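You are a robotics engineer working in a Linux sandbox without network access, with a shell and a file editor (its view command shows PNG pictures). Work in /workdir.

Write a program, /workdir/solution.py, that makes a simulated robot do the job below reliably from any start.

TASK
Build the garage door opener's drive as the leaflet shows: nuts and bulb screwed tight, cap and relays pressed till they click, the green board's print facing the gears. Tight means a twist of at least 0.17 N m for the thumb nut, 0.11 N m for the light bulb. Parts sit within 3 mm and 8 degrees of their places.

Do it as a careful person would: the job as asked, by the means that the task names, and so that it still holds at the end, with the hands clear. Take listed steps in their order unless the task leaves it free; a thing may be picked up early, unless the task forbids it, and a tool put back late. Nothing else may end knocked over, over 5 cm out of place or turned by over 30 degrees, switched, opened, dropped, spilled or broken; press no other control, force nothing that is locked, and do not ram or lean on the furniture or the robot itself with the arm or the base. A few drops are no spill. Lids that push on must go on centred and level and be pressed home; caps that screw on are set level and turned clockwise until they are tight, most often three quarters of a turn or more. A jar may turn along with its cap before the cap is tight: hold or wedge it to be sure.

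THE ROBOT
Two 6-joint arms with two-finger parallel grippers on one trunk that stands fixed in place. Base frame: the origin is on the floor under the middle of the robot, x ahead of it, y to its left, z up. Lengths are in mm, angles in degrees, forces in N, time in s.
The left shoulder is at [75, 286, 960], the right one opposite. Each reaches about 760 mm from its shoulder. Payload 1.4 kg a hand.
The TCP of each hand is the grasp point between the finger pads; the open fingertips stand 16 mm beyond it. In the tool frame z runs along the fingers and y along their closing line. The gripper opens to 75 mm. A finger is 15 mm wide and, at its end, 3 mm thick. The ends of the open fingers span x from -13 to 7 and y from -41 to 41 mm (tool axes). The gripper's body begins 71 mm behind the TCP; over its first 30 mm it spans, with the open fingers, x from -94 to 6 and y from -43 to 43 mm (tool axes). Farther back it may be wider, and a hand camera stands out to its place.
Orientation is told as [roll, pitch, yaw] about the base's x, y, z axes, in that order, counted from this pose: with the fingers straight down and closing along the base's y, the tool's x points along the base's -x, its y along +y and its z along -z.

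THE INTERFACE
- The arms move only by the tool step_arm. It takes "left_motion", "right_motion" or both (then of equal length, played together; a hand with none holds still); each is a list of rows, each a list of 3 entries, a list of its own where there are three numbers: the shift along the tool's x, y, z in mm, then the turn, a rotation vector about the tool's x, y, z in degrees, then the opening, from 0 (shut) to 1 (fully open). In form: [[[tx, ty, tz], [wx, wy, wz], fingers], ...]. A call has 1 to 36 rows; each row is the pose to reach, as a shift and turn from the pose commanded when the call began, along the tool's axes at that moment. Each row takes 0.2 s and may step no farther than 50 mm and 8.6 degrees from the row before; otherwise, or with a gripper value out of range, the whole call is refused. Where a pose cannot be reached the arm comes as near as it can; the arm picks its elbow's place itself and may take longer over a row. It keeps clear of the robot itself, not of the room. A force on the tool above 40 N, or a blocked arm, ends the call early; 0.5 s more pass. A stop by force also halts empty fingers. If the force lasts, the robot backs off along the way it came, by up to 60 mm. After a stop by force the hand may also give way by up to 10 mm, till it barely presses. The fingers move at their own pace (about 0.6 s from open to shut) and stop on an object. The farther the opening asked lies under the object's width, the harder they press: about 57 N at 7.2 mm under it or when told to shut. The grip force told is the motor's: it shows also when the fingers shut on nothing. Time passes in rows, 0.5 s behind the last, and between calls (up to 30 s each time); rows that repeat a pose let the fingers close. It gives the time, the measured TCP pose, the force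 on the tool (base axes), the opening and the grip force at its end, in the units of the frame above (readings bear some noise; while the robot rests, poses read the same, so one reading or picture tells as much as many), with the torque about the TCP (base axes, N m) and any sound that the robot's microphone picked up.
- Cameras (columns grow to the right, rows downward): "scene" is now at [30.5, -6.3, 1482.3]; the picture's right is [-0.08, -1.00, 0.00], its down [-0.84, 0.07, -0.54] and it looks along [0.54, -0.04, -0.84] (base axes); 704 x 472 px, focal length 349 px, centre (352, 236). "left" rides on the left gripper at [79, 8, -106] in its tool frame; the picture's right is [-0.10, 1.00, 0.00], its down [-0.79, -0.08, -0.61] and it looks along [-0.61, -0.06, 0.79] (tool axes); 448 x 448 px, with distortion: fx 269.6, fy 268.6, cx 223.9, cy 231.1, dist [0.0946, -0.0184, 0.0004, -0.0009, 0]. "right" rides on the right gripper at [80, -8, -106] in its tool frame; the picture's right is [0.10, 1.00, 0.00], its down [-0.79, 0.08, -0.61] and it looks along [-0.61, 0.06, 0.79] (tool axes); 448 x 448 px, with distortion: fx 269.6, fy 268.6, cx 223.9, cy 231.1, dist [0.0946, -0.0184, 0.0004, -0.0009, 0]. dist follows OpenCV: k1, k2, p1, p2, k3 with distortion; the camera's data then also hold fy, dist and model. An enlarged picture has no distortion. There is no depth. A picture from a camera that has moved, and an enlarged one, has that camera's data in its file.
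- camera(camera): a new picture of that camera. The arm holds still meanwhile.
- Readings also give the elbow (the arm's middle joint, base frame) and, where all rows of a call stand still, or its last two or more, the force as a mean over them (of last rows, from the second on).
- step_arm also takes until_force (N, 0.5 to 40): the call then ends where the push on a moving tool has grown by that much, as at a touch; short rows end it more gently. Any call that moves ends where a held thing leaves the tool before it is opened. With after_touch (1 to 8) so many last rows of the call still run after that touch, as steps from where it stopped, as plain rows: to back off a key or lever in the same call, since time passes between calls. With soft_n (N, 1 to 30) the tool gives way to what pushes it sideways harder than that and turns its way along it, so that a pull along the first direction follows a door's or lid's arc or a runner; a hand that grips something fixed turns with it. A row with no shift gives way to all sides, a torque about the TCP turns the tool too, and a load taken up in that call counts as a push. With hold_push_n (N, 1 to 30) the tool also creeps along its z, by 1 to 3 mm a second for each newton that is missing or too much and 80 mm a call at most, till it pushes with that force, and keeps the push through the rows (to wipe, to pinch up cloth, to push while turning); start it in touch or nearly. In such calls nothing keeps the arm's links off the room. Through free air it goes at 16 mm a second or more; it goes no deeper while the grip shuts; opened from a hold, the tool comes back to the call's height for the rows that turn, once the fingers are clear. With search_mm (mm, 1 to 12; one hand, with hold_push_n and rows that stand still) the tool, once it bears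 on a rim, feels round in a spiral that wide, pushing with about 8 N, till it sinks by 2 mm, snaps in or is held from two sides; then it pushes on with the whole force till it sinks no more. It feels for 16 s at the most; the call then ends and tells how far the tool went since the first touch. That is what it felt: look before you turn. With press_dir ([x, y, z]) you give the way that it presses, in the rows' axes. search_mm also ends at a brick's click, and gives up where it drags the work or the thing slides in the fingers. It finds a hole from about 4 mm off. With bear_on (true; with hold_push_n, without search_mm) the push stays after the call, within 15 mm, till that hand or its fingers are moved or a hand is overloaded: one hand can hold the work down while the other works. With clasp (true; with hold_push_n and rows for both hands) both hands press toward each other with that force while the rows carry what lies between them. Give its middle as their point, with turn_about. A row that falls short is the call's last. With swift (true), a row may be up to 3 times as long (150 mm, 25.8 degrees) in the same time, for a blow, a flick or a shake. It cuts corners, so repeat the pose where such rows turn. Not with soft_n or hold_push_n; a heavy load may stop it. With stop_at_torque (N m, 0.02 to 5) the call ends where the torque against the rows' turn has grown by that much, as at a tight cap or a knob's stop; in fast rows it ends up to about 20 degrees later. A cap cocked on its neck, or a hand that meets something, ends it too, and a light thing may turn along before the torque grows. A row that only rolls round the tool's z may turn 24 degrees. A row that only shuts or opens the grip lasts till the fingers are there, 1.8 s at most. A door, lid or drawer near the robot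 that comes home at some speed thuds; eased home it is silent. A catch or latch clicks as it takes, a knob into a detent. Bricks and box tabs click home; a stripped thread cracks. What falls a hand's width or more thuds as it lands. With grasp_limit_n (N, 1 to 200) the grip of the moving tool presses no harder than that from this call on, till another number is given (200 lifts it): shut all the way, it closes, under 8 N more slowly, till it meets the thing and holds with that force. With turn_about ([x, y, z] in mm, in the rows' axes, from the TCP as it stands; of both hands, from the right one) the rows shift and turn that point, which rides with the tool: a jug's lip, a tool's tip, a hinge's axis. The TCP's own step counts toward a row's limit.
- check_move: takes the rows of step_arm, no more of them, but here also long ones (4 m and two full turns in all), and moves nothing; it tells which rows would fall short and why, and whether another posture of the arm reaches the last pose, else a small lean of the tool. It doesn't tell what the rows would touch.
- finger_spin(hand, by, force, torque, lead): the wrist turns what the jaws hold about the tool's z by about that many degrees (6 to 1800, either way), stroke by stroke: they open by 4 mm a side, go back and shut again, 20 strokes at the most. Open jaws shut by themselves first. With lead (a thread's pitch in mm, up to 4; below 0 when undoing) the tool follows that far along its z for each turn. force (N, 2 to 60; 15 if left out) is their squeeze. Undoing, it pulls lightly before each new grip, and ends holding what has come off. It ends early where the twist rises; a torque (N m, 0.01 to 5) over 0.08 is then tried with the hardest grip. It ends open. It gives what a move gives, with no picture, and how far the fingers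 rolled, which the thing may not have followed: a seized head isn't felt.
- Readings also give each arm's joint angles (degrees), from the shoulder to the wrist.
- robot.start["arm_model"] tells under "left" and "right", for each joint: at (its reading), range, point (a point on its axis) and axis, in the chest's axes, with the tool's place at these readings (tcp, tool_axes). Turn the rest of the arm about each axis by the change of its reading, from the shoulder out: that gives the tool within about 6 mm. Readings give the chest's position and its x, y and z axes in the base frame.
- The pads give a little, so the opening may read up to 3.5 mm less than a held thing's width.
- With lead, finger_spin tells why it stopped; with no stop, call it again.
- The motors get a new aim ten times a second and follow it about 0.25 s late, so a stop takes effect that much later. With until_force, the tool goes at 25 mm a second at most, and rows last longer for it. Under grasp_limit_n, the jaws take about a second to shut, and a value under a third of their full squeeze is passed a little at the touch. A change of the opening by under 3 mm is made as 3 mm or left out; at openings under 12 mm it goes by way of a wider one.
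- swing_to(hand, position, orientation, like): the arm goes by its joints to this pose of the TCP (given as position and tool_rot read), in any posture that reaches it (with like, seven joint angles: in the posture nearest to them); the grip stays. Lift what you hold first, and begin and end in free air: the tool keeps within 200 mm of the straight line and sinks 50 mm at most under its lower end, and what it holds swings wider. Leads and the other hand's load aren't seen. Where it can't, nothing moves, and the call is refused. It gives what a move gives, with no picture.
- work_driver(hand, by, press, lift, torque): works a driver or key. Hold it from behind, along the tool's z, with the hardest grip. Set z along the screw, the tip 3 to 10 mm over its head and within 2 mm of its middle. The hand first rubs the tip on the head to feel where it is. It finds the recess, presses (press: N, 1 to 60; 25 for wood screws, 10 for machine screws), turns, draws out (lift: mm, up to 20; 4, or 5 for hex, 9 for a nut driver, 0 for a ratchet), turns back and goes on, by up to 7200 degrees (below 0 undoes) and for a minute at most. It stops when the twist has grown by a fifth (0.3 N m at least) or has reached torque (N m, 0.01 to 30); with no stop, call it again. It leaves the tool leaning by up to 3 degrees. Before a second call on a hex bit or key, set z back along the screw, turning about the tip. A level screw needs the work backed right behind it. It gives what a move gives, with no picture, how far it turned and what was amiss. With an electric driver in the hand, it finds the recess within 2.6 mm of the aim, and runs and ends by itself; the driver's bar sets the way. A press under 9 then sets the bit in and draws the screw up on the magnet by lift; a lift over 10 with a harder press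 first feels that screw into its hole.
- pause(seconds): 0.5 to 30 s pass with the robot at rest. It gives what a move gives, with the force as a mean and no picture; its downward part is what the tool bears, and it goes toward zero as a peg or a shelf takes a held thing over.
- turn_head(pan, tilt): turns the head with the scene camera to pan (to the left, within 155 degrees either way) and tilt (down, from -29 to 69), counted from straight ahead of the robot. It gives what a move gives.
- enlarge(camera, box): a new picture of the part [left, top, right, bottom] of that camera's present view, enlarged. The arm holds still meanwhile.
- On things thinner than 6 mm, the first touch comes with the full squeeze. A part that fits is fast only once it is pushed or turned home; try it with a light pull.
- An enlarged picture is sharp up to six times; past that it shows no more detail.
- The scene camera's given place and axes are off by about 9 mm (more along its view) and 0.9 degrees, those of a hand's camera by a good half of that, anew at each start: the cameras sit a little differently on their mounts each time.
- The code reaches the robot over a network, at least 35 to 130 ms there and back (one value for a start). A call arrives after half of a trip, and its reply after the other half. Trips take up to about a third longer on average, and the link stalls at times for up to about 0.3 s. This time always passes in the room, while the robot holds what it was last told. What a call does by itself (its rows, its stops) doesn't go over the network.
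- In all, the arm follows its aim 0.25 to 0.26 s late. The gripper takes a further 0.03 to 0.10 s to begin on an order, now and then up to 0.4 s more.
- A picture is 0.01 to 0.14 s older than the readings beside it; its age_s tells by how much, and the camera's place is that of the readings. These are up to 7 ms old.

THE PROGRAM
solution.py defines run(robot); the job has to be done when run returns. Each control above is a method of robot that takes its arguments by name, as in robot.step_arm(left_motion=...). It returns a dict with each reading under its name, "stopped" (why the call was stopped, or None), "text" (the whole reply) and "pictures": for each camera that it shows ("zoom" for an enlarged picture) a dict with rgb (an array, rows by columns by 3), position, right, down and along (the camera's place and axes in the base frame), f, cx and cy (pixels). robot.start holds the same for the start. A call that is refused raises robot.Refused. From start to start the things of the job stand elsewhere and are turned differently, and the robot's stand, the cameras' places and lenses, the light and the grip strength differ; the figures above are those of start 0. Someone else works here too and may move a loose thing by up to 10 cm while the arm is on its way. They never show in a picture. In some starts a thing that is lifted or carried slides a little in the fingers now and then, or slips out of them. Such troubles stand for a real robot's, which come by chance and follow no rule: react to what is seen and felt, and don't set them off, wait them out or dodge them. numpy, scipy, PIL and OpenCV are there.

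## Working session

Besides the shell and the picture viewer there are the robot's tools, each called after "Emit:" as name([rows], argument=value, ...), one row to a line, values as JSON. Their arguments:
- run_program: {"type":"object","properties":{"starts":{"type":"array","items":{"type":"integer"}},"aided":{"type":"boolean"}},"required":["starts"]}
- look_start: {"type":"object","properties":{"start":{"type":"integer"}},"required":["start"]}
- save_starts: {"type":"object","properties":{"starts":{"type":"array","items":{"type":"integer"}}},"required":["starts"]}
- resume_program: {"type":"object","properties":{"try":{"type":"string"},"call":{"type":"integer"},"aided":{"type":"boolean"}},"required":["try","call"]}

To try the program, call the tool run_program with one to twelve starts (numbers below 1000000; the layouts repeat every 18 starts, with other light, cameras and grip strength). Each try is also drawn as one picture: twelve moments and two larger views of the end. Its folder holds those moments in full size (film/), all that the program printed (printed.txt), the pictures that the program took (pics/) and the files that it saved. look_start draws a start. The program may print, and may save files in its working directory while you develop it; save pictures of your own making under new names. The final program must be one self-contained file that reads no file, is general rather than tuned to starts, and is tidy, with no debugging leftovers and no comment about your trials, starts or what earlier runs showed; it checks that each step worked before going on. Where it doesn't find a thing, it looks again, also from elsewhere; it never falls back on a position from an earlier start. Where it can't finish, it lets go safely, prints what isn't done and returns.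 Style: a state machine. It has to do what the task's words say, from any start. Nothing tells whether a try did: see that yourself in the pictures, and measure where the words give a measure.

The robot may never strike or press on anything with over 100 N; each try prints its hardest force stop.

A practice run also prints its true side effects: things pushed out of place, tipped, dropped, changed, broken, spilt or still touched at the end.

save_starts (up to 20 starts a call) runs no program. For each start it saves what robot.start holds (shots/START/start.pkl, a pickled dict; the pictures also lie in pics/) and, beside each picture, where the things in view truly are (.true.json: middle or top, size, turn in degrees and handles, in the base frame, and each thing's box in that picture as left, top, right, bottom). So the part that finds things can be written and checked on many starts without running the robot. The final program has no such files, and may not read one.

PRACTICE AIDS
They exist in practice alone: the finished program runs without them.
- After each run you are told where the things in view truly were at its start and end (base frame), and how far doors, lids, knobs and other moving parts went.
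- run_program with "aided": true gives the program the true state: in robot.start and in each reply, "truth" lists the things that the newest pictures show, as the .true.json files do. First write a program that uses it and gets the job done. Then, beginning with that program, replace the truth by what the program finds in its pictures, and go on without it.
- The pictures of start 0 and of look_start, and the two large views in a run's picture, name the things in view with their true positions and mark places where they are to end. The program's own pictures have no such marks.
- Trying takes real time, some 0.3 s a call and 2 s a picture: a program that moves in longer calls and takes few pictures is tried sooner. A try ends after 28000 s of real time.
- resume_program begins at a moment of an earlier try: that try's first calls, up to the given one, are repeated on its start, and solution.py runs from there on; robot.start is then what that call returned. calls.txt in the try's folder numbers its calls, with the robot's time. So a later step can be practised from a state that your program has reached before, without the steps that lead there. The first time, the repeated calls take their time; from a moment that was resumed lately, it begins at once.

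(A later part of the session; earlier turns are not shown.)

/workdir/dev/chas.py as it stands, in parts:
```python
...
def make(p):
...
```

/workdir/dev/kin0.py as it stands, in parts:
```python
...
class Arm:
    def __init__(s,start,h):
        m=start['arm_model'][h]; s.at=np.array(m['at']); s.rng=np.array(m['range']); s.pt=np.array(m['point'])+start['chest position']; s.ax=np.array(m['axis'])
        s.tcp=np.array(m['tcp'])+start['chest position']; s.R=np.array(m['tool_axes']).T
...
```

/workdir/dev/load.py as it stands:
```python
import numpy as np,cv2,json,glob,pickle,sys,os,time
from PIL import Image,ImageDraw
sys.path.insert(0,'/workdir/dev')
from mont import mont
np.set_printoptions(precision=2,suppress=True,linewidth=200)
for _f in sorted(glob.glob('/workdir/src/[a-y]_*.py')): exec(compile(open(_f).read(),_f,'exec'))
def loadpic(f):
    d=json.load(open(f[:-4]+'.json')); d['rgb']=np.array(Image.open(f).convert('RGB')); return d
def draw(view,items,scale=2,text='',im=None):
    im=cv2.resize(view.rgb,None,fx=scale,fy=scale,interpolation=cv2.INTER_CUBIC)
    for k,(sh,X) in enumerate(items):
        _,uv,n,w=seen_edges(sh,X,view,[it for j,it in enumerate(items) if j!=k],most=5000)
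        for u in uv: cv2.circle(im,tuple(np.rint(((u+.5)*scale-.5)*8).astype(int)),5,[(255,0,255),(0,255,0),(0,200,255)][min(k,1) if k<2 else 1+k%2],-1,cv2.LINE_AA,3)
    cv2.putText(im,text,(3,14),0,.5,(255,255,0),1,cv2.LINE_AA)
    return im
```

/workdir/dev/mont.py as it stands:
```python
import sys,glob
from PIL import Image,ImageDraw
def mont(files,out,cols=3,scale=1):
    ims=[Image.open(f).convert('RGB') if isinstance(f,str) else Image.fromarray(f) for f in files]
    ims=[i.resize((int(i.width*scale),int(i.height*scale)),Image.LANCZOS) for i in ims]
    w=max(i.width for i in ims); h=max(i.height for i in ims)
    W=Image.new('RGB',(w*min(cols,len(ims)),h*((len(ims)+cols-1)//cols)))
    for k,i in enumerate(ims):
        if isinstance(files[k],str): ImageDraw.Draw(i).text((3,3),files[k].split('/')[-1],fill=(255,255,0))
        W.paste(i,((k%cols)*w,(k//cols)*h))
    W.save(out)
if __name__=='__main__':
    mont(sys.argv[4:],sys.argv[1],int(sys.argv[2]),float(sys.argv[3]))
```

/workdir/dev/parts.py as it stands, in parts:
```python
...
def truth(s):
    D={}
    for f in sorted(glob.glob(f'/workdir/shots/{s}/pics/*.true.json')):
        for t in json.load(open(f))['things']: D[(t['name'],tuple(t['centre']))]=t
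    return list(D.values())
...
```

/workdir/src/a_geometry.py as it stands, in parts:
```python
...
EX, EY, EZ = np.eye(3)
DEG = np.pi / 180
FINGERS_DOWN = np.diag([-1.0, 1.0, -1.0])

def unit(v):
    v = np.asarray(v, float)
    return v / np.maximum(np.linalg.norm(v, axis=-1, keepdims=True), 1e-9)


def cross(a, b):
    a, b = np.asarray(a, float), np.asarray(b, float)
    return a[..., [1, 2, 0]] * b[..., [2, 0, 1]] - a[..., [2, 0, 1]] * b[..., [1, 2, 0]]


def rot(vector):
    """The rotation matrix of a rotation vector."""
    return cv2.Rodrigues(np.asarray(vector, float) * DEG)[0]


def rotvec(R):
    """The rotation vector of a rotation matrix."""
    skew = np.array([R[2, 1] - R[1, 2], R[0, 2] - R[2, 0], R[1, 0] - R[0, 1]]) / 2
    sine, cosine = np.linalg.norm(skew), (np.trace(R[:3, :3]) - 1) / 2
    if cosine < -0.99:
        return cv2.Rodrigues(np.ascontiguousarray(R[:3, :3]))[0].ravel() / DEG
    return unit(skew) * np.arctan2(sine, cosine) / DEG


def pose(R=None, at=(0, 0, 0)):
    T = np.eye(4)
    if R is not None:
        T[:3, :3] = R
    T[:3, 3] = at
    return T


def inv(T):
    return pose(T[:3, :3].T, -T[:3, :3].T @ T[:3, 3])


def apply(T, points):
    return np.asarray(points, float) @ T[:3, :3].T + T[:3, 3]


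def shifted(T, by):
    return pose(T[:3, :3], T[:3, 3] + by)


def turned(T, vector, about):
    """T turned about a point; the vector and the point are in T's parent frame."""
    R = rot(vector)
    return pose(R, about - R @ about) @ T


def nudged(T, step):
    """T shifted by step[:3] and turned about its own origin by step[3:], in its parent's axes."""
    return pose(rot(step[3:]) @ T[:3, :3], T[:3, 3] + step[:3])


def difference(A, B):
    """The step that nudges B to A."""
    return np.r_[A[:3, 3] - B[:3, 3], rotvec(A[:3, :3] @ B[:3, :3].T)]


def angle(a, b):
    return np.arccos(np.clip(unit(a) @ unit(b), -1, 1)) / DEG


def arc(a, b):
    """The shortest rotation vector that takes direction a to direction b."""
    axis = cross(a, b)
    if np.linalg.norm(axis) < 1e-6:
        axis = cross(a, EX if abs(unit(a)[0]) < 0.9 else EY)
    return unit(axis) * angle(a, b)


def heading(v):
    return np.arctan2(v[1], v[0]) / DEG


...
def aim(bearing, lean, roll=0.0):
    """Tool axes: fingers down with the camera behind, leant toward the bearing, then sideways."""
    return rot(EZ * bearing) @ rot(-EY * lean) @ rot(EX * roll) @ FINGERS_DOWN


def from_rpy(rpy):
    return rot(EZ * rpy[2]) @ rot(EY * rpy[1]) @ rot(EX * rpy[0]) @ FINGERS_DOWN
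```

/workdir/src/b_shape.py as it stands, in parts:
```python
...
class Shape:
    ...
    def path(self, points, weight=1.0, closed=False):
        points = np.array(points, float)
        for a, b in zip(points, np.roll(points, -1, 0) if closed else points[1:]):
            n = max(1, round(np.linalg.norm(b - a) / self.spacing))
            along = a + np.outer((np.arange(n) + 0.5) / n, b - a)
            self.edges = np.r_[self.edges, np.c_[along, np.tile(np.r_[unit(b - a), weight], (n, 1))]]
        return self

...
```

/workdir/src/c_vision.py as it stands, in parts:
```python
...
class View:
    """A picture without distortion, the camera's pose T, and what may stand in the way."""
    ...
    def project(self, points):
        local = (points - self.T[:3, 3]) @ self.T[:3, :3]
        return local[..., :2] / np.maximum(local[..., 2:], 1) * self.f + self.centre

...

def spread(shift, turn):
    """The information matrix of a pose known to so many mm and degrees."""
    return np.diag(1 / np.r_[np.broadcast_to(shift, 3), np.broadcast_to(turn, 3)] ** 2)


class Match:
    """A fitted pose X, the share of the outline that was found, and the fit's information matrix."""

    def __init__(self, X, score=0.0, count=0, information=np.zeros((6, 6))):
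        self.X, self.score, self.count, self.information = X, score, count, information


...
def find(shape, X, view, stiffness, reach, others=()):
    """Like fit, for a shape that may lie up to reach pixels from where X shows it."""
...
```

View /tmp/a.png

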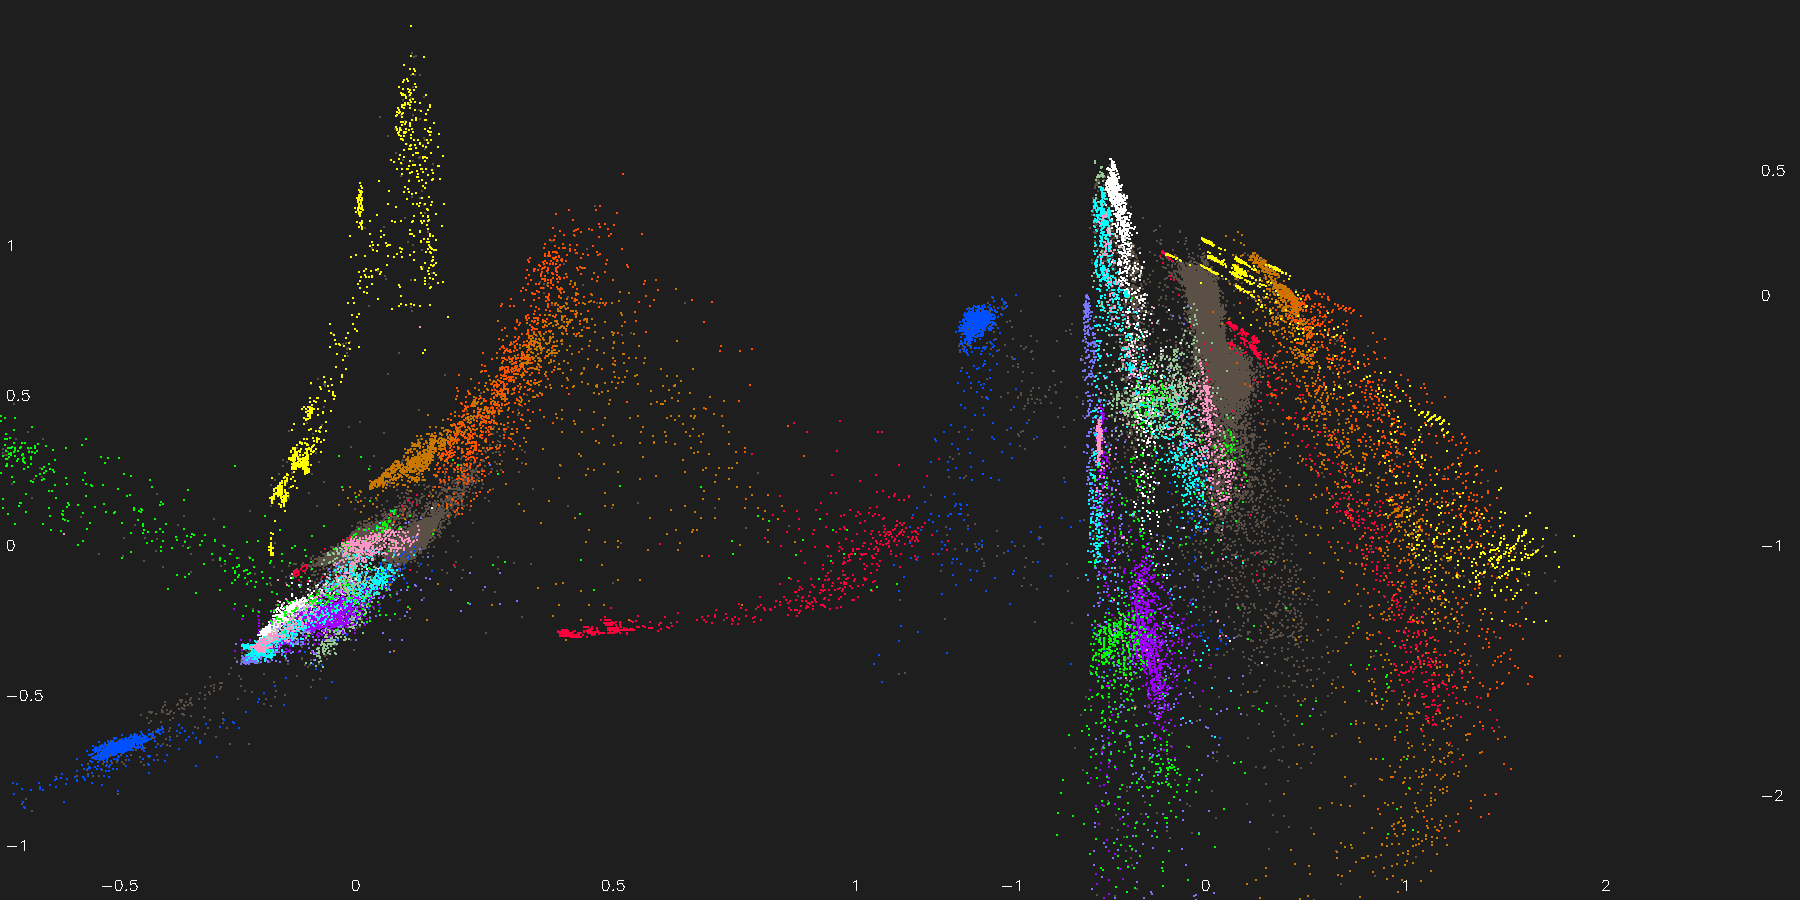

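```bash
cd /workdir/dev; python3 -c "
import json
d=json.load(open('/workdir/shots/0/pics/000_scene.true.json')); print({k:(v if k!='things' else len(v)) for k,v in d.items()})
print(set(k for t in d['things'] for k in t))"; cat > t.py <<'E'
from parts import *
im=Image.open('/workdir/start0/pics/000_scene.png'); print(im.size)
ims=[np.array(im.convert('RGB'))]
for s in(0,8):
    v=View(loadpic(f'/workdir/runs/008_start{s}/pics/004_scene.png'))
    xs=np.arange(1000,150,-2.); ys=np.arange(800,-800,-2.); Y,X=np.meshgrid(ys,xs); uv=v.project(np.stack([X,Y,X*0+740],-1)).astype(np.float32)
    im=cv2.remap(v.rgb,uv[...,0],uv[...,1],cv2.INTER_CUBIC)
    for x in range(200,1000,100): k=(1000-x)//2; cv2.line(im,(0,k),(800,k),(0,255,255)); cv2.putText(im,str(x),(2,k-2),0,.45,(0,0,0))
    for y in range(-600,800,200): k=(800-y)//2; cv2.putText(im,str(y),(k,12),0,.45,(0,0,0))
    ims.append(im)
mont(ims,'/tmp/a.png',2,1)
E
python3 t.py
```

```text
{'time_s': 0.0, 'things': 16}
{'box', 'size', 'yaw', 'name', 'foot_top_z', 'tilt', 'centre'}
(704, 472)
```

View /tmp/a.png

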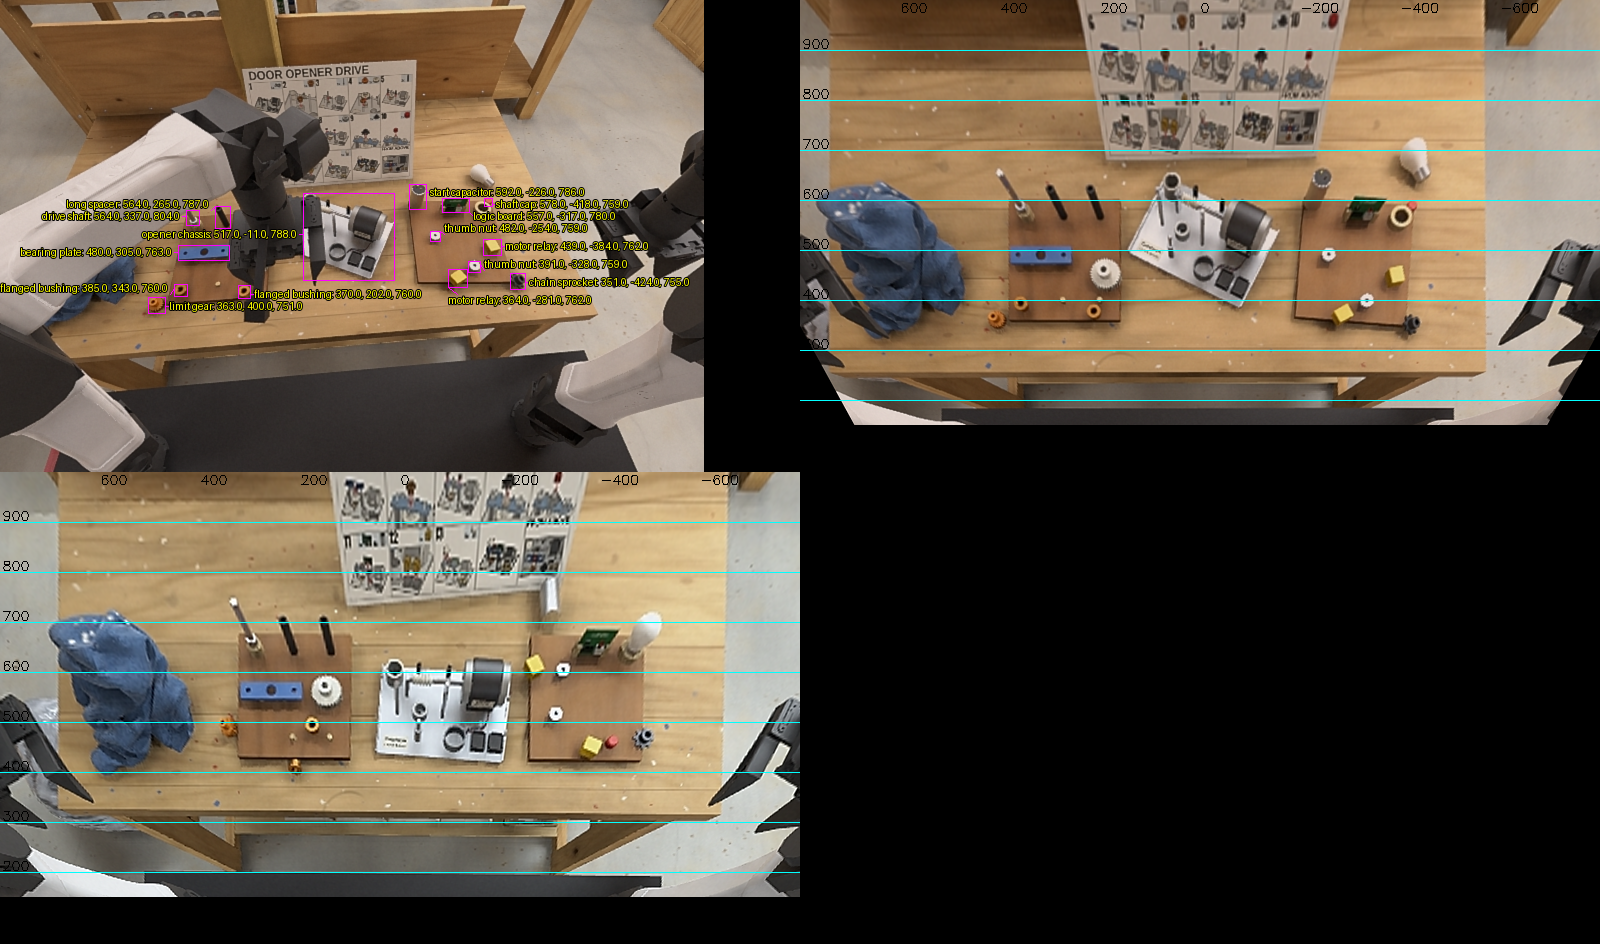

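```bash
cd /workdir/dev; cat > t.py <<'E'
from parts import *
import chas
cp=pickle.load(open('/tmp/ch1.pkl','rb'))[0]; CH=chas.make(cp)
for s in range(9):
    T=truth(s); ch=T[0]; C=pose(rot(EZ*ch['yaw']),ch['centre'][:2]+[740]); v0=View(loadpic(f'/workdir/runs/008_start{s}/pics/005_zoom.png'))
    m=find(CH,C,v0,spread(15,2),50); m=fit(CH,m.X,[v0],m.X,spread(15,2),(8,5,3)); fix=C@inv(m.X)
    v=View(loadpic(f'/workdir/runs/008_start{s}/pics/004_scene.png')); v.T=fix@v.T
    sh=Shape(8).path([(-210,0,0),(210,0,0),(210,0,297),(-210,0,297)],1,True)
    pl=[t for t in T if t['name']=='bearing plate'][0]['centre']; bo=[t for t in T if t['name']=='logic board'][0]['centre']
    ms=[find(sh,pose(rot(EZ*(-90+y))@rot(-EX*l),(pl[0]+200,(pl[1]+bo[1])/2-20,745)),v,spread([30,30,10],[6,6,6]),30) for l in(0,15,30) for y in(-6,0,6)]
    m=max(ms,key=lambda m:m.score); print(s,round(m.score,2),m.X[:3,3],m.X[:3,3]-[pl[0],(pl[1]+bo[1])/2,0],heading(m.X[:3,0]).round(),angle(m.X[:3,2],EZ).round())
E
python3 t.py
```

```text
0 0.89 [677.73 -29.32 755.14] [197.73 -23.32 755.14] -89.0 32.0
1 0.79 [673.01  71.45 745.11] [169.01 -72.55 745.11] -84.0 28.0
2 0.91 [ 732.64 -153.65  755.52] [ 183.64 -104.15  755.52] -88.0 30.0
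3 0.91 [717.72  48.37 756.22] [189.72  55.87 756.22] -88.0 32.0
4 0.93 [704.47  40.15 755.39] [203.47 -57.85 755.39] -87.0 32.0
5 0.91 [ 736.02 -112.56  756.97] [199.02 -13.56 756.97] -87.0 31.0
6 0.9 [741.29 -75.12 756.59] [211.29 -79.62 756.59] -87.0 31.0
7 0.93 [725.94 -78.26 755.39] [195.94  21.74 755.39] -85.0 31.0
8 0.91 [719.52 -94.83 755.98] [189.52 -44.83 755.98] -83.0 31.0
```

```bash
cd /workdir
python3 - <<'E'
s=open('/workdir/src/a_geometry.py').read()
s=s.replace('''def pose(R=None, at=(0, 0, 0)):
    T = np.eye(4)
    if R is not None:
        T[:3, :3] = R
    T[:3, 3] = at
    return T
''','''def turns(axis, degrees):
    """Rotation matrices about the x, y or z axis (0, 1, 2), for any array of angles."""
    degrees = np.asarray(degrees, float)
    R = np.zeros(degrees.shape + (3, 3))
    a, b = (axis + 1) % 3, (axis + 2) % 3
    R[..., axis, axis] = 1
    R[..., a, a] = R[..., b, b] = np.cos(degrees * DEG)
    R[..., b, a] = np.sin(degrees * DEG)
    R[..., a, b] = -R[..., b, a]
    return R


def pose(R=np.eye(3), at=(0, 0, 0)):
    T = np.zeros(np.broadcast_shapes(R.shape[:-2], np.shape(at)[:-1]) + (4, 4))
    T[..., :3, :3], T[..., :3, 3], T[..., 3, 3] = R, at, 1
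    return T
''')
s=s.replace('''    return pose(T[:3, :3].T, -T[:3, :3].T @ T[:3, 3])
''','''    back = np.swapaxes(T[..., :3, :3], -1, -2)
    return pose(back, -(back @ T[..., :3, 3:])[..., 0])
''')
s=s.replace('''    return np.asarray(points, float) @ T[:3, :3].T + T[:3, 3]
''','''    """Points moved by one pose, or by each of an array of poses."""
    offset = T[:3, 3] if T.ndim == 2 else T[..., None, :3, 3]
    return np.asarray(points, float) @ np.swapaxes(T[..., :3, :3], -1, -2) + offset
''')
s=s.replace("return pose(T[:3, :3], T[:3, 3] + by)","return pose(T[..., :3, :3], T[..., :3, 3] + by)")
s=s.replace('''def rotvec(R):
    """The rotation vector of a rotation matrix."""
    skew = np.array([R[2, 1] - R[1, 2], R[0, 2] - R[2, 0], R[1, 0] - R[0, 1]]) / 2
    sine, cosine = np.linalg.norm(skew), (np.trace(R[:3, :3]) - 1) / 2
    if cosine < -0.99:
        return cv2.Rodrigues(np.ascontiguousarray(R[:3, :3]))[0].ravel() / DEG
    return unit(skew) * np.arctan2(sine, cosine) / DEG
''','''def rotvec(R):
    """The rotation vectors of rotation matrices."""
    skew = (R[..., [2, 0, 1], [1, 2, 0]] - R[..., [1, 2, 0], [2, 0, 1]]) / 2
    cosine = (R[..., 0, 0] + R[..., 1, 1] + R[..., 2, 2] - 1) / 2
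    return unit(skew) * np.arctan2(norm(skew), cosine)[..., None] / DEG
''')
s=s.replace('''def unit(v):''','''def norm(v):
    return np.linalg.norm(v, axis=-1)


def unit(v):''').replace("return v / np.maximum(np.linalg.norm(v, axis=-1, keepdims=True), 1e-9)","return v / np.maximum(norm(v), 1e-9)[..., None]")
s=s.replace('''    return np.r_[A[:3, 3] - B[:3, 3], rotvec(A[:3, :3] @ B[:3, :3].T)]''','''    return np.concatenate([A[..., :3, 3] - B[..., :3, 3], rotvec(A @ inv(B))], -1)''')
s=s.replace("np.linalg.norm(axis) < 1e-6","norm(axis) < 1e-6")
s=s.replace('''    return rot(EZ * bearing) @ rot(-EY * lean) @ rot(EX * roll) @ FINGERS_DOWN''','''    return turns(2, bearing) @ turns(1, -np.asarray(lean)) @ turns(0, roll) @ FINGERS_DOWN''')
s=s.replace('''    return rot(EZ * rpy[2]) @ rot(EY * rpy[1]) @ rot(EX * rpy[0]) @ FINGERS_DOWN
''','''    return aim(rpy[2], -rpy[1], rpy[0])


def to_rpy(R):
    R = R @ FINGERS_DOWN
    return [heading(R[2, [2, 1]]), -np.arcsin(R[2, 0]) / DEG, heading(R[:, 0])]


def spread(shift, turn):
    """The information matrix of a pose known to so many mm and degrees."""
    return np.diag(1 / np.r_[np.broadcast_to(shift, 3), np.broadcast_to(turn, 3)] ** 2)


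def recentred(information, arm):
    """An information matrix for nudges about a point that lies at arm from the present one."""
    lever = np.eye(6)
    lever[:3, 3:] = cross(arm, np.eye(3)).T * DEG
    return lever.T @ information @ lever


def in_axes(information, R):
    """An information matrix given along the axes R, restated in their parent's axes."""
    both = np.kron(np.eye(2), R[:3, :3])
    return both @ information @ both.T
''')
s=s.replace("return np.arctan2(v[1], v[0]) / DEG","return np.arctan2(v[..., 1], v[..., 0]) / DEG")
open('/workdir/src/a_geometry.py','w').write(s)
s=open('/workdir/src/c_vision.py').read()
i=s.index('def spread'); j=s.index('class Match'); s=s[:i]+s[j:]
open('/workdir/src/c_vision.py','w').write(s)
E
cat > src/e_arm.py <<'E'
# ---------------------------------------------------------------------------------------------
# Arms: geometry, what the pictures teach about the hand's true place, and soft, sticky joints
# ---------------------------------------------------------------------------------------------
JOINTS = [0, 1, 3, 4, 5, 6]                                   # of the seven readings
STIFFNESS = np.array([80.0, 80, 80, 18, 14, 8]) * DEG         # N m for each degree
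FRICTION = np.array([0.25, 0.72, 0.25, 0.25, 0.2, 0.25])      # degrees by which a moving joint trails


class Linkage:
    """Where an arm's joint readings put its tool, and the other way round. Works on arrays."""

    def __init__(self, start, side):
        model = start['arm_model'][side]
        chest = pose(np.array(start['chest axes']).T, start['chest position'])
        point, q = apply(chest, model['point']), np.array(model['at'])[JOINTS]
        self.limits = np.array(model['range'])[JOINTS].T
        self.base = np.r_[point[0, :2], point[1, 2]]
        self.shoulder = norm(point[1] - self.base)
        self.upper, self.fore = norm(point[3] - point[1]), norm(point[4] - point[3])
        self.kink = q[1] + q[2] - angle(point[4] - point[3], EZ)
        self.wrist = (point[5] - point[4]) @ turns(2, -q[0]) @ turns(1, q[1:4].sum()) @ EZ
        self.tcp = apply(inv(self.hub(q)), apply(chest, model['tcp']))

    def joint_places(self, q):
        """The shoulder, the elbow and the two wrist joints."""
        pitch = np.cumsum(q[..., 1:4], -1) - (0, self.kink, 0)
        links = np.array([self.upper, self.fore, self.wrist])
        zero = np.zeros_like(q[..., :1])
        out = self.shoulder + np.cumsum(np.concatenate([zero, links * np.sin(pitch * DEG)], -1), -1)
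        up = np.cumsum(np.concatenate([zero, links * np.cos(pitch * DEG)], -1), -1)
        return self.base + np.stack([out * np.cos(q[..., :1] * DEG), -out * np.sin(q[..., :1] * DEG), up], -1)

    def hub(self, q):
        R = turns(2, -q[..., 0]) @ turns(1, q[..., 1:4].sum(-1) - 180) @ turns(0, q[..., 4] - 90)
        return pose(R @ turns(2, q[..., 5]) @ FINGERS_DOWN, self.joint_places(q)[..., 3, :])

    def forward(self, q):
        return self.hub(q) @ pose(at=self.tcp)

    def inverse(self, T):
        """The joint angles for tool poses; out of reach, the elbow's angle is not a number."""
        hub = (T @ pose(at=-self.tcp))[..., :3, 3] - self.base
        bearing = heading(hub)
        M = turns(2, -bearing) @ T[..., :3, :3] @ FINGERS_DOWN
        pitch = 180 + np.arctan2(M[..., 0, 2], M[..., 2, 2]) / DEG
        out = norm(hub[..., :2]) - self.shoulder - self.wrist * np.sin(pitch * DEG)
        up = hub[..., 2] - self.wrist * np.cos(pitch * DEG)
        cosine = (out ** 2 + up ** 2 - self.upper ** 2 - self.fore ** 2) / (2 * self.upper * self.fore)
        bend = np.arccos(np.where(abs(cosine) <= 1, cosine, np.nan))
        lift = np.arctan2(out, up) - np.arctan2(self.fore * np.sin(bend), self.upper + self.fore * cosine)
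        lift, elbow = lift / DEG, bend / DEG + self.kink
        return np.stack([-bearing, lift, elbow, pitch - lift - elbow, 90 - np.arcsin(M[..., 1, 2].clip(-1, 1)) / DEG,
                         np.arctan2(M[..., 1, 0], M[..., 1, 1]) / DEG], -1)

    def slack(self, q):
        """How many degrees a posture is from a joint's end, a straight elbow or a folded wrist."""
        low, high = self.limits + [(0, 0, self.kink + 12, 0, 10, 0), (0, 0, -8, 0, -10, 0)]
        return np.nan_to_num(np.minimum(q - low, high - q).min(-1), nan=-99)

    def jacobian(self, q):
        """The tool's nudge for a degree of each joint, in columns."""
        return difference(self.forward(q + 0.01 * np.eye(6)), self.forward(q)).T / 0.01


class Calibration:
    """Where the fingers truly are: joint offsets, a shift of the base and a nudge of the tool, fitted to
    sightings, and what is left over near the newest one."""
    DOUBT = np.r_[1.5, 1.5, 1.5, 3, 3, 3, 12, 12, 12, 4, 4, 4, 1, 1, 1]
    NOISE = spread(1.2, 0.3)

    def __init__(self, linkage):
        self.linkage = linkage
        self.errors = np.zeros(15)
        self.sightings = []
        self.near, self.rest = np.zeros(6), np.zeros(6)

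    def modelled(self, q, errors):
        return shifted(self.linkage.forward(q + errors[:6]), errors[6:9]) @ pose(rot(errors[12:]), errors[9:12])

    def leftover(self, q):
        return self.rest * np.exp(-0.5 * (norm(q - self.near)[..., None] / 30) ** 2)

    def tool(self, q):
        return self.modelled(q + self.leftover(q), self.errors)

    def modelled_joints(self, T):
        T = shifted(T, -self.errors[6:9]) @ inv(pose(rot(self.errors[12:]), self.errors[9:12]))
        return self.linkage.inverse(T) - self.errors[:6]

    def joints(self, T):
        q = self.modelled_joints(T)
        return q - self.leftover(q)

    def learn(self, q, T, information):
        """Takes in that the tool was seen at T while the joints read q."""
        weight = information - information @ np.linalg.solve(information + self.NOISE, information)
        self.sightings = [s for s in self.sightings if norm(s[0] - q) > 8][-60:] + [(q, T, weight)]
        Q, seen, W = map(np.array, zip(*self.sightings))
        for _ in range(3):
            here = self.modelled(Q, self.errors)
            miss = difference(seen, here)
            J = np.stack([difference(self.modelled(Q, self.errors + d), here) for d in 0.01 * np.eye(15)], -1) / 0.01
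            trust = 1 / (1 + np.einsum('ni,nij,nj->n', miss, W, miss) / 30)
            JW = np.swapaxes(J, 1, 2) @ W * (trust / trust.max())[:, None, None]
            self.errors += np.linalg.solve((JW @ J).sum(0) + np.diag(self.DOUBT ** -2),
                                           (JW @ miss[..., None]).sum(0)[:, 0] - self.errors / self.DOUBT ** 2)
        self.near, self.rest = q, np.nan_to_num(self.modelled_joints(T) - q)
E
cat > dev/prog.py <<'E'
import numpy as np,cv2,glob,pickle,time,os
np.set_printoptions(precision=2,suppress=True,linewidth=200)
for _f in sorted(glob.glob('/workdir/src/[a-y]_*.py')): exec(compile(open(_f).read(),_f,'exec'))
E
cat > dev/t.py <<'E'
from load import *
st=pickle.load(open('/workdir/shots/3/start.pkl','rb'))
for h in('left','right'):
    L=Linkage(st,h); print(vars(L)); q=np.array(st[h+'_joint angles'])[JOINTS]; T=L.forward(q)
    print(difference(T,pose(from_rpy(st[h+'_tool_rot']),st[h+'_position'])),L.inverse(T)-q,to_rpy(T[:3,:3]),st[h+'_tool_rot'])
I=spread([1,2,3],[1,2,3]); a=np.array([100.,20,-50]); X=pose(at=(5,6,7.)); d=np.array([.1,.2,.3,.1,-.2,.3]); M=nudged(X,d)@inv(X); Y=shifted(X,a); e=difference(M@Y,Y); print(d@I@d,e@recentred(I,a)@e)
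E
cd dev; python3 t.py
```

```text
{'limits': array([[-148.,  -88.,    2.,  -88.,    2., -118.],
       [ 173.,  118.,  175.,   88.,  178.,  118.]]), 'base': array([ 59.88, 300.02, 959.9 ]), 'shoulder': np.float64(19.981242801187314), 'upper': np.float64(264.0301878165692), 'fore': np.float64(252.2304105496433), 'kink': np.float64(13.75480479961817), 'wrist': np.float64(73.93565133026961), 'tcp': array([ 44.09,   0.14, 166.31])}
[-0.51  0.15 -0.36 -0.03  0.06  0.  ] [ 0.  0. -0. -0.  0.  0.] [np.float64(0.6681266215244414), np.float64(0.060030750919004776), np.float64(0.2019208278429296)] [0.7, 0.0, 0.2]
{'limits': array([[-148.,  -88.,    2.,  -88.,    2., -118.],
       [ 173.,  118.,  175.,   88.,  178.,  118.]]), 'base': array([  60.12, -299.98,  959.9 ]), 'shoulder': np.float64(19.99850154362573), 'upper': np.float64(263.98873097798713), 'fore': np.float64(252.1892745051716), 'kink': np.float64(13.763768019860464), 'wrist': np.float64(73.88483056231074), 'tcp': array([  44.83, -336.91,  162.37])}
[-0.19  0.   -0.22  1.36  0.09  0.2 ] [ 0.  0.  0. -0.  0.  0.] [np.float64(0.6648724410116649), np.float64(0.0891162373472968), np.float64(0.10208788208579872)] [-0.7, 0.0, -0.1]
0.060000000000000005 0.05957904293042125
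```

```bash
cd /workdir; python3 - <<'E'
import pickle
st=pickle.load(open('/workdir/shots/3/start.pkl','rb'))
for k in('at','range','axis'): print(st['arm_model']['right'][k])
print(st['right_tool_rot'])
E
```

```text
[-34.34, 4.96, 0.0, 99.19, 75.51, 90.59, -34.19]
[[-148.0, 173.0], [-88.0, 118.0], [0.0, 0.0], [2.0, 175.0], [-88.0, 88.0], [2.0, 178.0], [-118.0, 118.0]]
[[0.0, 0.0, 1.0], [0.5642, 0.8257, 0.0], [0.0, 0.0, 0.0], [0.5642, 0.8257, 0.0], [0.5642, 0.8257, 0.0], [-0.8256, 0.5642, -0.006], [-0.0009, -0.0118, -0.9999]]
[-0.7, 0.0, -0.1]
```

```bash
cd /workdir; python3 - <<'E'
s=open('/workdir/src/e_arm.py').read()
s=s.replace('''        point, q = apply(chest, model['point']), np.array(model['at'])[JOINTS]
        self.limits = np.array(model['range'])[JOINTS].T
''','''        self.mirror = np.where([1, 0, 0, 0, 1, 1], -np.sign(model['axis'][0][2]), 1)
        point, q = apply(chest, model['point']), self.angles(model['at'])
        self.limits = np.sort([self.angles(ends) for ends in np.transpose(model['range'])], 0)
''')
s=s.replace('''    def joint_places(self, q):''','''    def angles(self, readings):
        """The six joint angles, counted the same way round on both arms."""
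        return (np.array(readings)[JOINTS] - STRAIGHT) * self.mirror + STRAIGHT

    def joint_places(self, q):''')
s=s.replace('''STIFFNESS =''','''STRAIGHT = np.array([0, 0, 0, 0, 90, 0])
STIFFNESS =''')
open('/workdir/src/e_arm.py','w').write(s)
E
cat > solution.py <<'E'
import sys
sys.path.insert(0,'/workdir/dev')
from prog import *
class H:
    def __init__(s,robot,side):
        s.robot,s.side=robot,side; s.L=Linkage(robot.start,side); s.q=s.L.angles(robot.start[side+'_joint angles']); s.g=1; s.log=[]
    def note(s,r,tag):
        s.r=r; s.q=s.L.angles(r[s.side+'_joint angles']); s.log.append((tag,s.cmd.copy(),s.q,{k:v for k,v in r.items() if k!='pictures'})); return r
    def swing(s,T):
        s.cmd=s.L.inverse(T); s.off=np.zeros(6); s.goal=s.cmd.copy()
        return s.note(s.robot.swing_to(hand=s.side,position=T[:3,3].tolist(),orientation=[float(x) for x in to_rpy(T[:3,:3])]),'swing')
    def play(s,Q,tag='',**k):
        rel=inv(s.L.forward(s.cmd))@s.L.forward(np.array(Q)); s.cmd=np.array(Q[-1])
        return s.note(s.robot.step_arm(**{s.side+'_motion':[[t[:3,3].tolist(),rotvec(t).tolist(),s.g] for t in rel]},**k),tag)
    def go(s,goal,n,tag='go'):
        Q=[]; q=s.q.copy(); off=s.cmd-s.q; off=np.clip(off,-FRICTION,FRICTION)
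        for t in (1-np.cos(np.arange(1,n+1)/n*np.pi))/2:
            nq=s.q+t*(goal-s.q); off=np.clip(off+4*(nq-q),-FRICTION,FRICTION); q=nq; Q.append(q+off)
        s.goal=goal; return s.play(Q,tag)
    def err(s): return difference(s.L.forward(s.q),s.L.forward(s.goal))
def run(robot):
    A,B=H(robot,'left'),H(robot,'right'); rng=np.random.default_rng(int(os.getcwd().split('start')[1]))
    B.swing(pose(aim(-30,0),(230,-480,960))); T0=pose(aim(-30,25),(500,50,900)); A.swing(T0)
    t=A.r['clock']; A.swing(T0); print('zero swing',A.r['clock']-t)
    for k in range(16):
        T=nudged(T0,rng.normal(size=6)*[12,12,12,2,2,2]); A.go(A.L.inverse(T),4 if k%2 else 8); e=[A.err()[:3]]
        for i in range(3):
            miss=A.goal-A.q; c=np.where(abs(miss)>.12,A.cmd+miss,A.cmd)
            flip=(abs(miss)>.12)&(np.sign(miss)!=np.sign(A.cmd-A.q)); c=np.where(flip,A.goal+np.sign(miss)*FRICTION,c)
            A.play([c],'settle'); e.append(A.err()[:3])
        print(np.array(e).ravel().round(1))
    # press on the table
    A.g=0
    for bearing,lean,at in((-60,25,(335,60)),(0,10,(335,100))):
        T=pose(aim(bearing,lean),at+(830,)); A.swing(T); A.go(A.L.inverse(shifted(T,-EZ*55)),8)
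        for i in range(5): A.go(A.L.inverse(shifted(A.L.forward(A.goal),-EZ*6)),2,'down')
        q=A.q.copy(); J=A.L.jacobian(q); J[:3]/=1000; J[3:]*=DEG; J/=DEG
        print('touch',A.L.forward(q)[:3,3])
        for F in((0,0,-6),(0,0,-12),(0,0,-18),(3,0,-18),(0,3,-18),(-3,0,-18),(0,-3,-18),(0,0,-24),(0,0,-12),(0,0,-3)):
            c=q+J[:3].T@F/STIFFNESS; A.play(np.linspace(A.cmd,c,5)[1:].tolist()+[c]*2,'press')
            print(F,A.r['left_contact_force'],A.r['left_torque'],(A.q-q).round(1),A.r['stopped'])
        A.go(A.L.inverse(T),8)
    # hands toward each other
    A.g=.3; B.g=.45
    TA=pose(aim(-70,75),(400,0,950)); A.swing(shifted(TA,-TA[:3,2]*5)); A.go(A.L.inverse(TA),3)
    TB=TA@pose(rot(EX*180)@rot(EZ*90),(0,0,22))@pose(); 
    for TB in(TB,TB@pose(rot(EZ*180))):
        TB=turned(TB,EZ*-35,TA[:3,3]+TA[:3,2]*11); qb=B.L.inverse(TB); print(qb,B.L.slack(qb))
        if B.L.slack(qb)<0: continue
        B.swing(TB@pose(at=(0,0,-120))); B.play([B.cmd]*2)
        print(robot.check_move(right_motion=[[[0,0,d],[0,0,0],B.g] for d in(40,80,100,110,120)])['text'][:600])
        for d in(80,40,20,10,0):
            B.go(B.L.inverse(TB@pose(at=(0,0,-d))),5,'meet'); print(d,B.err()[:3],B.r['right_contact_force'],B.r['stopped'])
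        print(B.r['text'][:200]); robot.camera(camera='right'); robot.camera(camera='scene'); B.go(B.L.inverse(TB@pose(at=(0,0,-120))),8); break
    pickle.dump((A.log,B.log),open('log.pkl','wb'))
E
```

```text
(no output)
```

Emit:
run_program(starts=[3,6], aided=true)

```text
start 3: the program ran to its end; ended at 133 s after 105 calls; force stops 0; side effects: none; picture: runs/009_start3/film.png
truly, at the start (base frame, mm): opener chassis middle [540.0, -20.0, 788.0], turned -90.0 degrees; flanged bushing middle [434.0, 173.0, 760.0], turned 24.0 degrees; flanged bushing middle [522.0, 401.0, 748.0], turned 74.0 degrees; drive shaft middle [610.0, 328.0, 804.0], turned -86.0 degrees; drive gear middle [536.0, 184.0, 766.0], turned -86.0 degrees; limit gear middle [427.0, 234.0, 763.0], turned -132.0 degrees; long spacer middle [615.0, 256.0, 787.0], turned -86.0 degrees; long spacer middle [620.0, 184.0, 787.0], turned -86.0 degrees; bearing plate middle [528.0, 290.0, 763.0], turned -86.0 degrees; chain sprocket middle [398.0, -407.0, 755.0], turned -135.0 degrees; start capacitor middle [589.0, -212.0, 786.0], turned 153.0 degrees; logic board middle [610.0, -305.0, 780.0], turned -90.0 degrees; thumb nut middle [446.0, -233.0, 759.0], turned -90.0 degrees; thumb nut middle [475.0, -311.0, 759.0], turned 146.0 degrees; shaft cap middle [491.0, -358.0, 759.0], turned -170.0 degrees; motor relay middle [395.0, -275.0, 756.0], turned 165.0 degrees
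truly, at the end (base frame, mm): opener chassis middle [540.0, -20.0, 788.0], turned -90.0 degrees; flanged bushing middle [434.0, 173.0, 760.0], turned 24.0 degrees; flanged bushing middle [522.0, 401.0, 748.0], turned 74.0 degrees; drive shaft middle [610.0, 328.0, 804.0], turned -86.0 degrees; drive gear middle [536.0, 184.0, 766.0], turned -86.0 degrees; limit gear middle [427.0, 234.0, 763.0], turned -132.0 degrees; long spacer middle [620.0, 184.0, 787.0], turned -86.0 degrees; bearing plate middle [528.0, 290.0, 763.0], turned -86.0 degrees; chain sprocket middle [398.0, -407.0, 755.0], turned -135.0 degrees; start capacitor middle [589.0, -212.0, 786.0], turned 153.0 degrees; logic board middle [610.0, -305.0, 780.0], turned -90.0 degrees; thumb nut middle [446.0, -233.0, 759.0], turned -90.0 degrees; thumb nut middle [475.0, -311.0, 759.0], turned 146.0 degrees; shaft cap middle [491.0, -358.0, 759.0], turned -170.0 degrees; motor relay middle [395.0, -275.0, 756.0], turned 165.0 degrees; motor relay middle [507.0, -182.0, 757.0], turned 90.0 degrees
.2 -1.1 -0.6  0.7 -0.7]
[-2.   0.8 -1.2  0.3 -0.6 -0.6 -0.5 -0.6 -2.7 -1.5  0.  -1.6]
[ 0.1  1.3 -1.6  0.2  0.1  0.1 -0.6  0.2  0.2 -1.6 -0.1  0.9]
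[ 0.4  0.4 -2.7 -0.3  0.1  0.6  0.6 -0.6 -0.4  0.2 -0.2 -1.4]
[-0.   0.2 -1.3  0.   0.1 -0.5 -1.3  0.3 -0.9 -0.8  0.2 -0.3]
[-1.3  2.4 -2.5  0.1 -0.3  0.3  0.2 -1.5 -0.4 -0.1  1.6 -1.3]
[-0.3  1.5 -1.8  0.3 -0.4  0.2 -0.3 -0.8 -2.2 -1.3 -0.1 -2.1]
[-0.2  0.4 -2.4  0.2  1.3 -0.4 -0.4  0.2  0.5 -0.8  0.3  0.8]
[-0.9  0.2 -1.6 -0.6  0.7  0.6  2.5 -1.3  1.5 -2.6  1.1 -5.3]
[-0.1 -0.7 -1.  -1.1 -0.1 -0.9 -1.4  0.2 -1.  -0.6 -0.7 -0.6]
touch [333.93  60.55 756.72]
(0, 0, -6) [0.1, 0.1, 8.2] [0.07, 0.06, 0.02] [-0.1 -0.2  0.3 -0.1  0.  -0.1] None
(0, 0, -12) [-1.9, 2.1, 11.7] [0.08, -0.01, 0.02] [-0.1 -0.2  0.5 -0.3  0.  -0.1] None
(0, 0, -18) [-0.9, 2.2, 19.3] [0.0, 0.02, -0.02] [ 0.1 -0.2  0.6 -0.4  0.2  0.1] None
(3, 0, -18) [-2.3, 0.9, 18.5] [0.05, 0.07, 0.06] [-0.3  0.   0.3 -0.1  0.3 -0.1] None
(0, 3, -18) [-1.0, -1.3, 20.0] [0.05, -0.01, -0.01] [-0.3 -0.1  0.6 -0.2  0.2 -0.1] None
(-3, 0, -18) [0.3, 2.2, 20.6] [0.07, -0.03, -0.03] [ 0.1 -0.1  0.6 -0.3 -0.2  0. ] None
(0, -3, -18) [-1.9, 3.9, 18.2] [0.01, -0.07, 0.0] [ 0.  -0.1  0.3 -0.2 -0.2  0.1] None
(0, 0, -24) [-2.1, 0.5, 25.6] [0.03, 0.0, 0.0] [-0.1  0.   0.5  0.   0.1  0.1] None
(0, 0, -12) [-0.9, 1.7, 13.2] [0.01, -0.02, 0.03] [-0.1 -0.2  0.4 -0.2  0.   0.1] None
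(0, 0, -3) [-1.2, 1.5, 1.9] [-0.03, -0.06, -0.01] [-0.1 -0.2  0.2  0.1  0.   0.1] None
touch [333.56  99.69 755.94]
(0, 0, -6) [0.4, 0.4, 6.3] [-0.02, 0.04, 0.0] [ 0.1 -0.1  0.   0.1  0.   0. ] None
(0, 0, -12) [2.2, 0.1, 12.8] [0.06, 0.07, 0.02] [ 0.1  0.  -0.1  0.2  0.   0. ] None
(0, 0, -18) [0.8, -1.1, 17.5] [0.0, 0.05, 0.03] [ 0.1  0.   0.2 -0.1  0.1  0. ] None
(3, 0, -18) [-1.1, 0.1, 16.9] [0.02, 0.07, 0.01] [-0.2  0.1 -0.1  0.1  0.1  0. ] None
(0, 3, -18) [1.2, -2.5, 18.3] [0.01, 0.0, 0.03] [-0.2  0.1  0.1  0.1  0.1 -0.2] None
(-3, 0, -18) [2.2, 0.1, 18.7] [0.05, 0.06, 0.01] [ 0.1 -0.1  0.4 -0.2 -0.3 -0.2] None
(0, -3, -18) [0.0, 3.8, 15.5] [0.02, 0.03, -0.05] [ 0.1  0.   0.   0.1 -0.4  0. ] None
(0, 0, -24) [1.8, 0.3, 24.0] [0.02, 0.09, 0.01] [ 0.   0.   0.4 -0.1 -0.1  0. ] None
(0, 0, -12) [-0.3, 0.2, 11.8] [-0.02, 0.02, 0.02] [-0.1 -0.1  0.1  0.  -0.2 -0.1] None
(0, 0, -3) [-1.3, 0.6, 2.2] [-0.09, -0.01, -0.01] [ 0.  -0.2  0.   0.1 -0.2  0. ] None
[ -18.35   54.3   125.93 -116.22  143.79 -111.47] -28.216895403403143
[ -27.91   50.89  143.59 -125.97  135.03   74.44] -37.966011343954875

start 6: the program ran to its end; ended at 125 s after 105 calls; force stops 0; side effects: none; picture: runs/009_start6/film.png
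truly, at the start (base frame, mm): opener chassis middle [542.0, -19.0, 788.0], turned -84.0 degrees; flanged bushing middle [438.0, 165.0, 760.0], turned -94.0 degrees; flanged bushing middle [482.0, 326.0, 760.0], turned -48.0 degrees; drive shaft middle [614.0, 337.0, 804.0], turned -90.0 degrees; drive gear middle [530.0, 199.0, 766.0], turned -90.0 degrees; limit gear middle [417.0, 360.0, 763.0], turned 108.0 degrees; long spacer middle [614.0, 193.0, 787.0], turned -90.0 degrees; bearing plate middle [530.0, 305.0, 763.0], turned -90.0 degrees; chain sprocket middle [429.0, -401.0, 760.0], turned -168.0 degrees; start capacitor middle [710.0, -259.0, 757.0], turned -85.0 degrees; logic board middle [616.0, -296.0, 780.0], turned -85.0 degrees; thumb nut middle [432.0, -190.0, 750.0], turned 74.0 degrees; thumb nut middle [544.0, -234.0, 759.0], turned 56.0 degrees; shaft cap middle [487.0, -228.0, 759.0], turned -74.0 degrees; motor relay middle [427.0, -252.0, 762.0], turned 148.0 degrees; motor relay middle [567.0, -436.0, 753.0], turned -86.0 degrees
truly, at the end (base frame, mm): opener chassis middle [542.0, -19.0, 788.0], turned -84.0 degrees; flanged bushing middle [438.0, 165.0, 760.0], turned -94.0 degrees; flanged bushing middle [482.0, 326.0, 760.0], turned -48.0 degrees; drive shaft middle [614.0, 337.0, 804.0], turned -90.0 degrees; drive gear middle [530.0, 199.0, 766.0], turned -90.0 degrees; limit gear middle [417.0, 360.0, 763.0], turned 108.0 degrees; long spacer middle [614.0, 193.0, 787.0], turned -90.0 degrees; bearing plate middle [530.0, 305.0, 763.0], turned -90.0 degrees; chain sprocket middle [429.0, -401.0, 760.0], turned -168.0 degrees; start capacitor middle [710.0, -259.0, 757.0], turned -85.0 degrees; logic board middle [616.0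, -296.0, 780.0], turned -85.0 degrees; thumb nut middle [432.0, -190.0, 750.0], turned 74.0 degrees; thumb nut middle [544.0, -234.0, 759.0], turned 56.0 degrees; shaft cap middle [487.0, -228.0, 759.0], turned -74.0 degrees; motor relay middle [427.0, -252.0, 762.0], turned 148.0 degrees; motor relay middle [567.0, -436.0, 753.0], turned -86.0 degrees
.1  0.8  2.9 -0.2 -1.  -0.  -0.6]
[-0.2  1.6 -1.5  0.2 -1.5  0.5  1.8  0.3  1.4 -2.4  0.1 -3.8]
[-0.6  0.9 -1.6 -0.1 -0.9  0.4 -0.8 -0.5  0.2  2.   1.   0.2]
[-0.6 -1.9 -2.6  0.1  1.4  0.2 -2.4 -0.9 -0.8 -0.   0.7 -0.9]
[-2.1  0.1 -0.6 -0.8  0.1 -1.1  2.6 -0.8  2.   1.   0.8  0.2]
[-0.9 -0.8  0.3  0.2  0.6  0.2 -1.2  0.7  0.2  0.1 -2.1  3.1]
[-1.6  0.6 -0.1  1.8  1.4 -2.   0.8  0.6 -2.2  0.7 -0.5  1.1]
[-0.4  0.7 -1.7 -0.6  0.8 -0.5  1.1 -0.1  1.2 -0.1  0.5 -2. ]
[-0.2 -0.4 -1.9  0.1 -0.4  0.2 -1.7  0.2  0.8 -0.5 -0.7  0.5]
[-0.8  0.7 -0.6  0.6 -1.1  0.   1.6  0.4  1.3  0.  -1.3 -0.1]
touch [335.08  60.84 761.1 ]
(0, 0, -6) [-1.0, 0.6, 7.4] [0.03, 0.01, -0.01] [ 0.2 -0.2 -0.1  0.5  0.   0. ] None
(0, 0, -12) [-0.4, 0.4, 13.7] [0.14, 0.07, 0.02] [ 0.1 -0.2  0.2  0.   0.   0.1] None
(0, 0, -18) [-1.6, 0.6, 18.8] [0.16, 0.14, 0.03] [0.2 0.  0.2 0.  0.  0.2] None
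(3, 0, -18) [-2.7, -0.1, 19.2] [0.15, 0.13, 0.01] [0.  0.  0.1 0.1 0.1 0. ] None
(0, 3, -18) [-0.5, -3.0, 19.7] [0.14, 0.07, 0.03] [ 0.   0.1  0.2  0.3 -0.1  0.1] None
(-3, 0, -18) [1.3, 0.0, 20.2] [0.12, 0.06, -0.03] [ 0.4 -0.1  0.5 -0.1 -0.4  0.3] None
(0, -3, -18) [-2.7, 2.7, 18.2] [0.16, 0.04, -0.03] [ 0.4 -0.1  0.3 -0.2 -0.3  0.2] None
(0, 0, -24) [-0.5, -0.1, 23.7] [0.21, 0.05, 0.02] [ 0.1  0.2  0.4  0.1 -0.2  0.2] None
(0, 0, -12) [0.1, 0.2, 12.7] [0.04, 0.07, -0.01] [ 0.2 -0.2  0.2  0.1 -0.1  0.1] None
(0, 0, -3) [-1.0, 1.5, 3.5] [-0.03, -0.04, -0.02] [ 0.1 -0.4  0.   0.3 -0.1  0.1] None
touch [334.65  99.75 757.38]
(0, 0, -6) [1.3, -0.7, 7.8] [0.09, 0.06, 0.03] [ 0.1 -0.1 -0.1  0.2  0.  -0.1] None
(0, 0, -12) [0.0, -1.0, 11.4] [0.07, 0.04, 0.0] [ 0.1  0.1  0.   0.1  0.  -0.1] None
(0, 0, -18) [1.1, -2.7, 16.2] [0.14, 0.15, -0.02] [ 0.1  0.2  0.1 -0.1  0.   0. ] None
(3, 0, -18) [-0.7, -0.2, 15.7] [0.11, 0.17, -0.02] [ 0.   0.2 -0.1  0.1  0.1 -0.1] None
(0, 3, -18) [0.7, -3.5, 17.3] [0.11, 0.11, 0.01] [ 0.   0.3 -0.1  0.3  0.1 -0.2] None
(-3, 0, -18) [2.5, -1.4, 16.5] [0.08, 0.07, -0.06] [ 0.4  0.2  0.2  0.1 -0.2  0. ] None
(0, -3, -18) [-0.3, 1.7, 15.2] [0.14, 0.07, -0.03] [ 0.4  0.2 -0.1  0.1 -0.3  0.1] None
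(0, 0, -24) [1.1, -2.1, 21.9] [0.1, 0.15, -0.04] [0.2 0.5 0.  0.1 0.  0. ] None
(0, 0, -12) [0.9, -1.1, 11.8] [0.12, 0.07, -0.02] [ 0.1  0.1 -0.1  0.2  0.  -0.1] None
(0, 0, -3) [1.9, -1.0, 3.6] [0.08, 0.08, -0.01] [ 0.  -0.2 -0.1  0.2 -0.1 -0.1] None
[ -18.36   54.3   125.88 -116.16  143.78 -111.46] -28.16368284164983
[ -27.92   50.89  143.55 -125.92  135.02   74.45] -37.91519842194526
```

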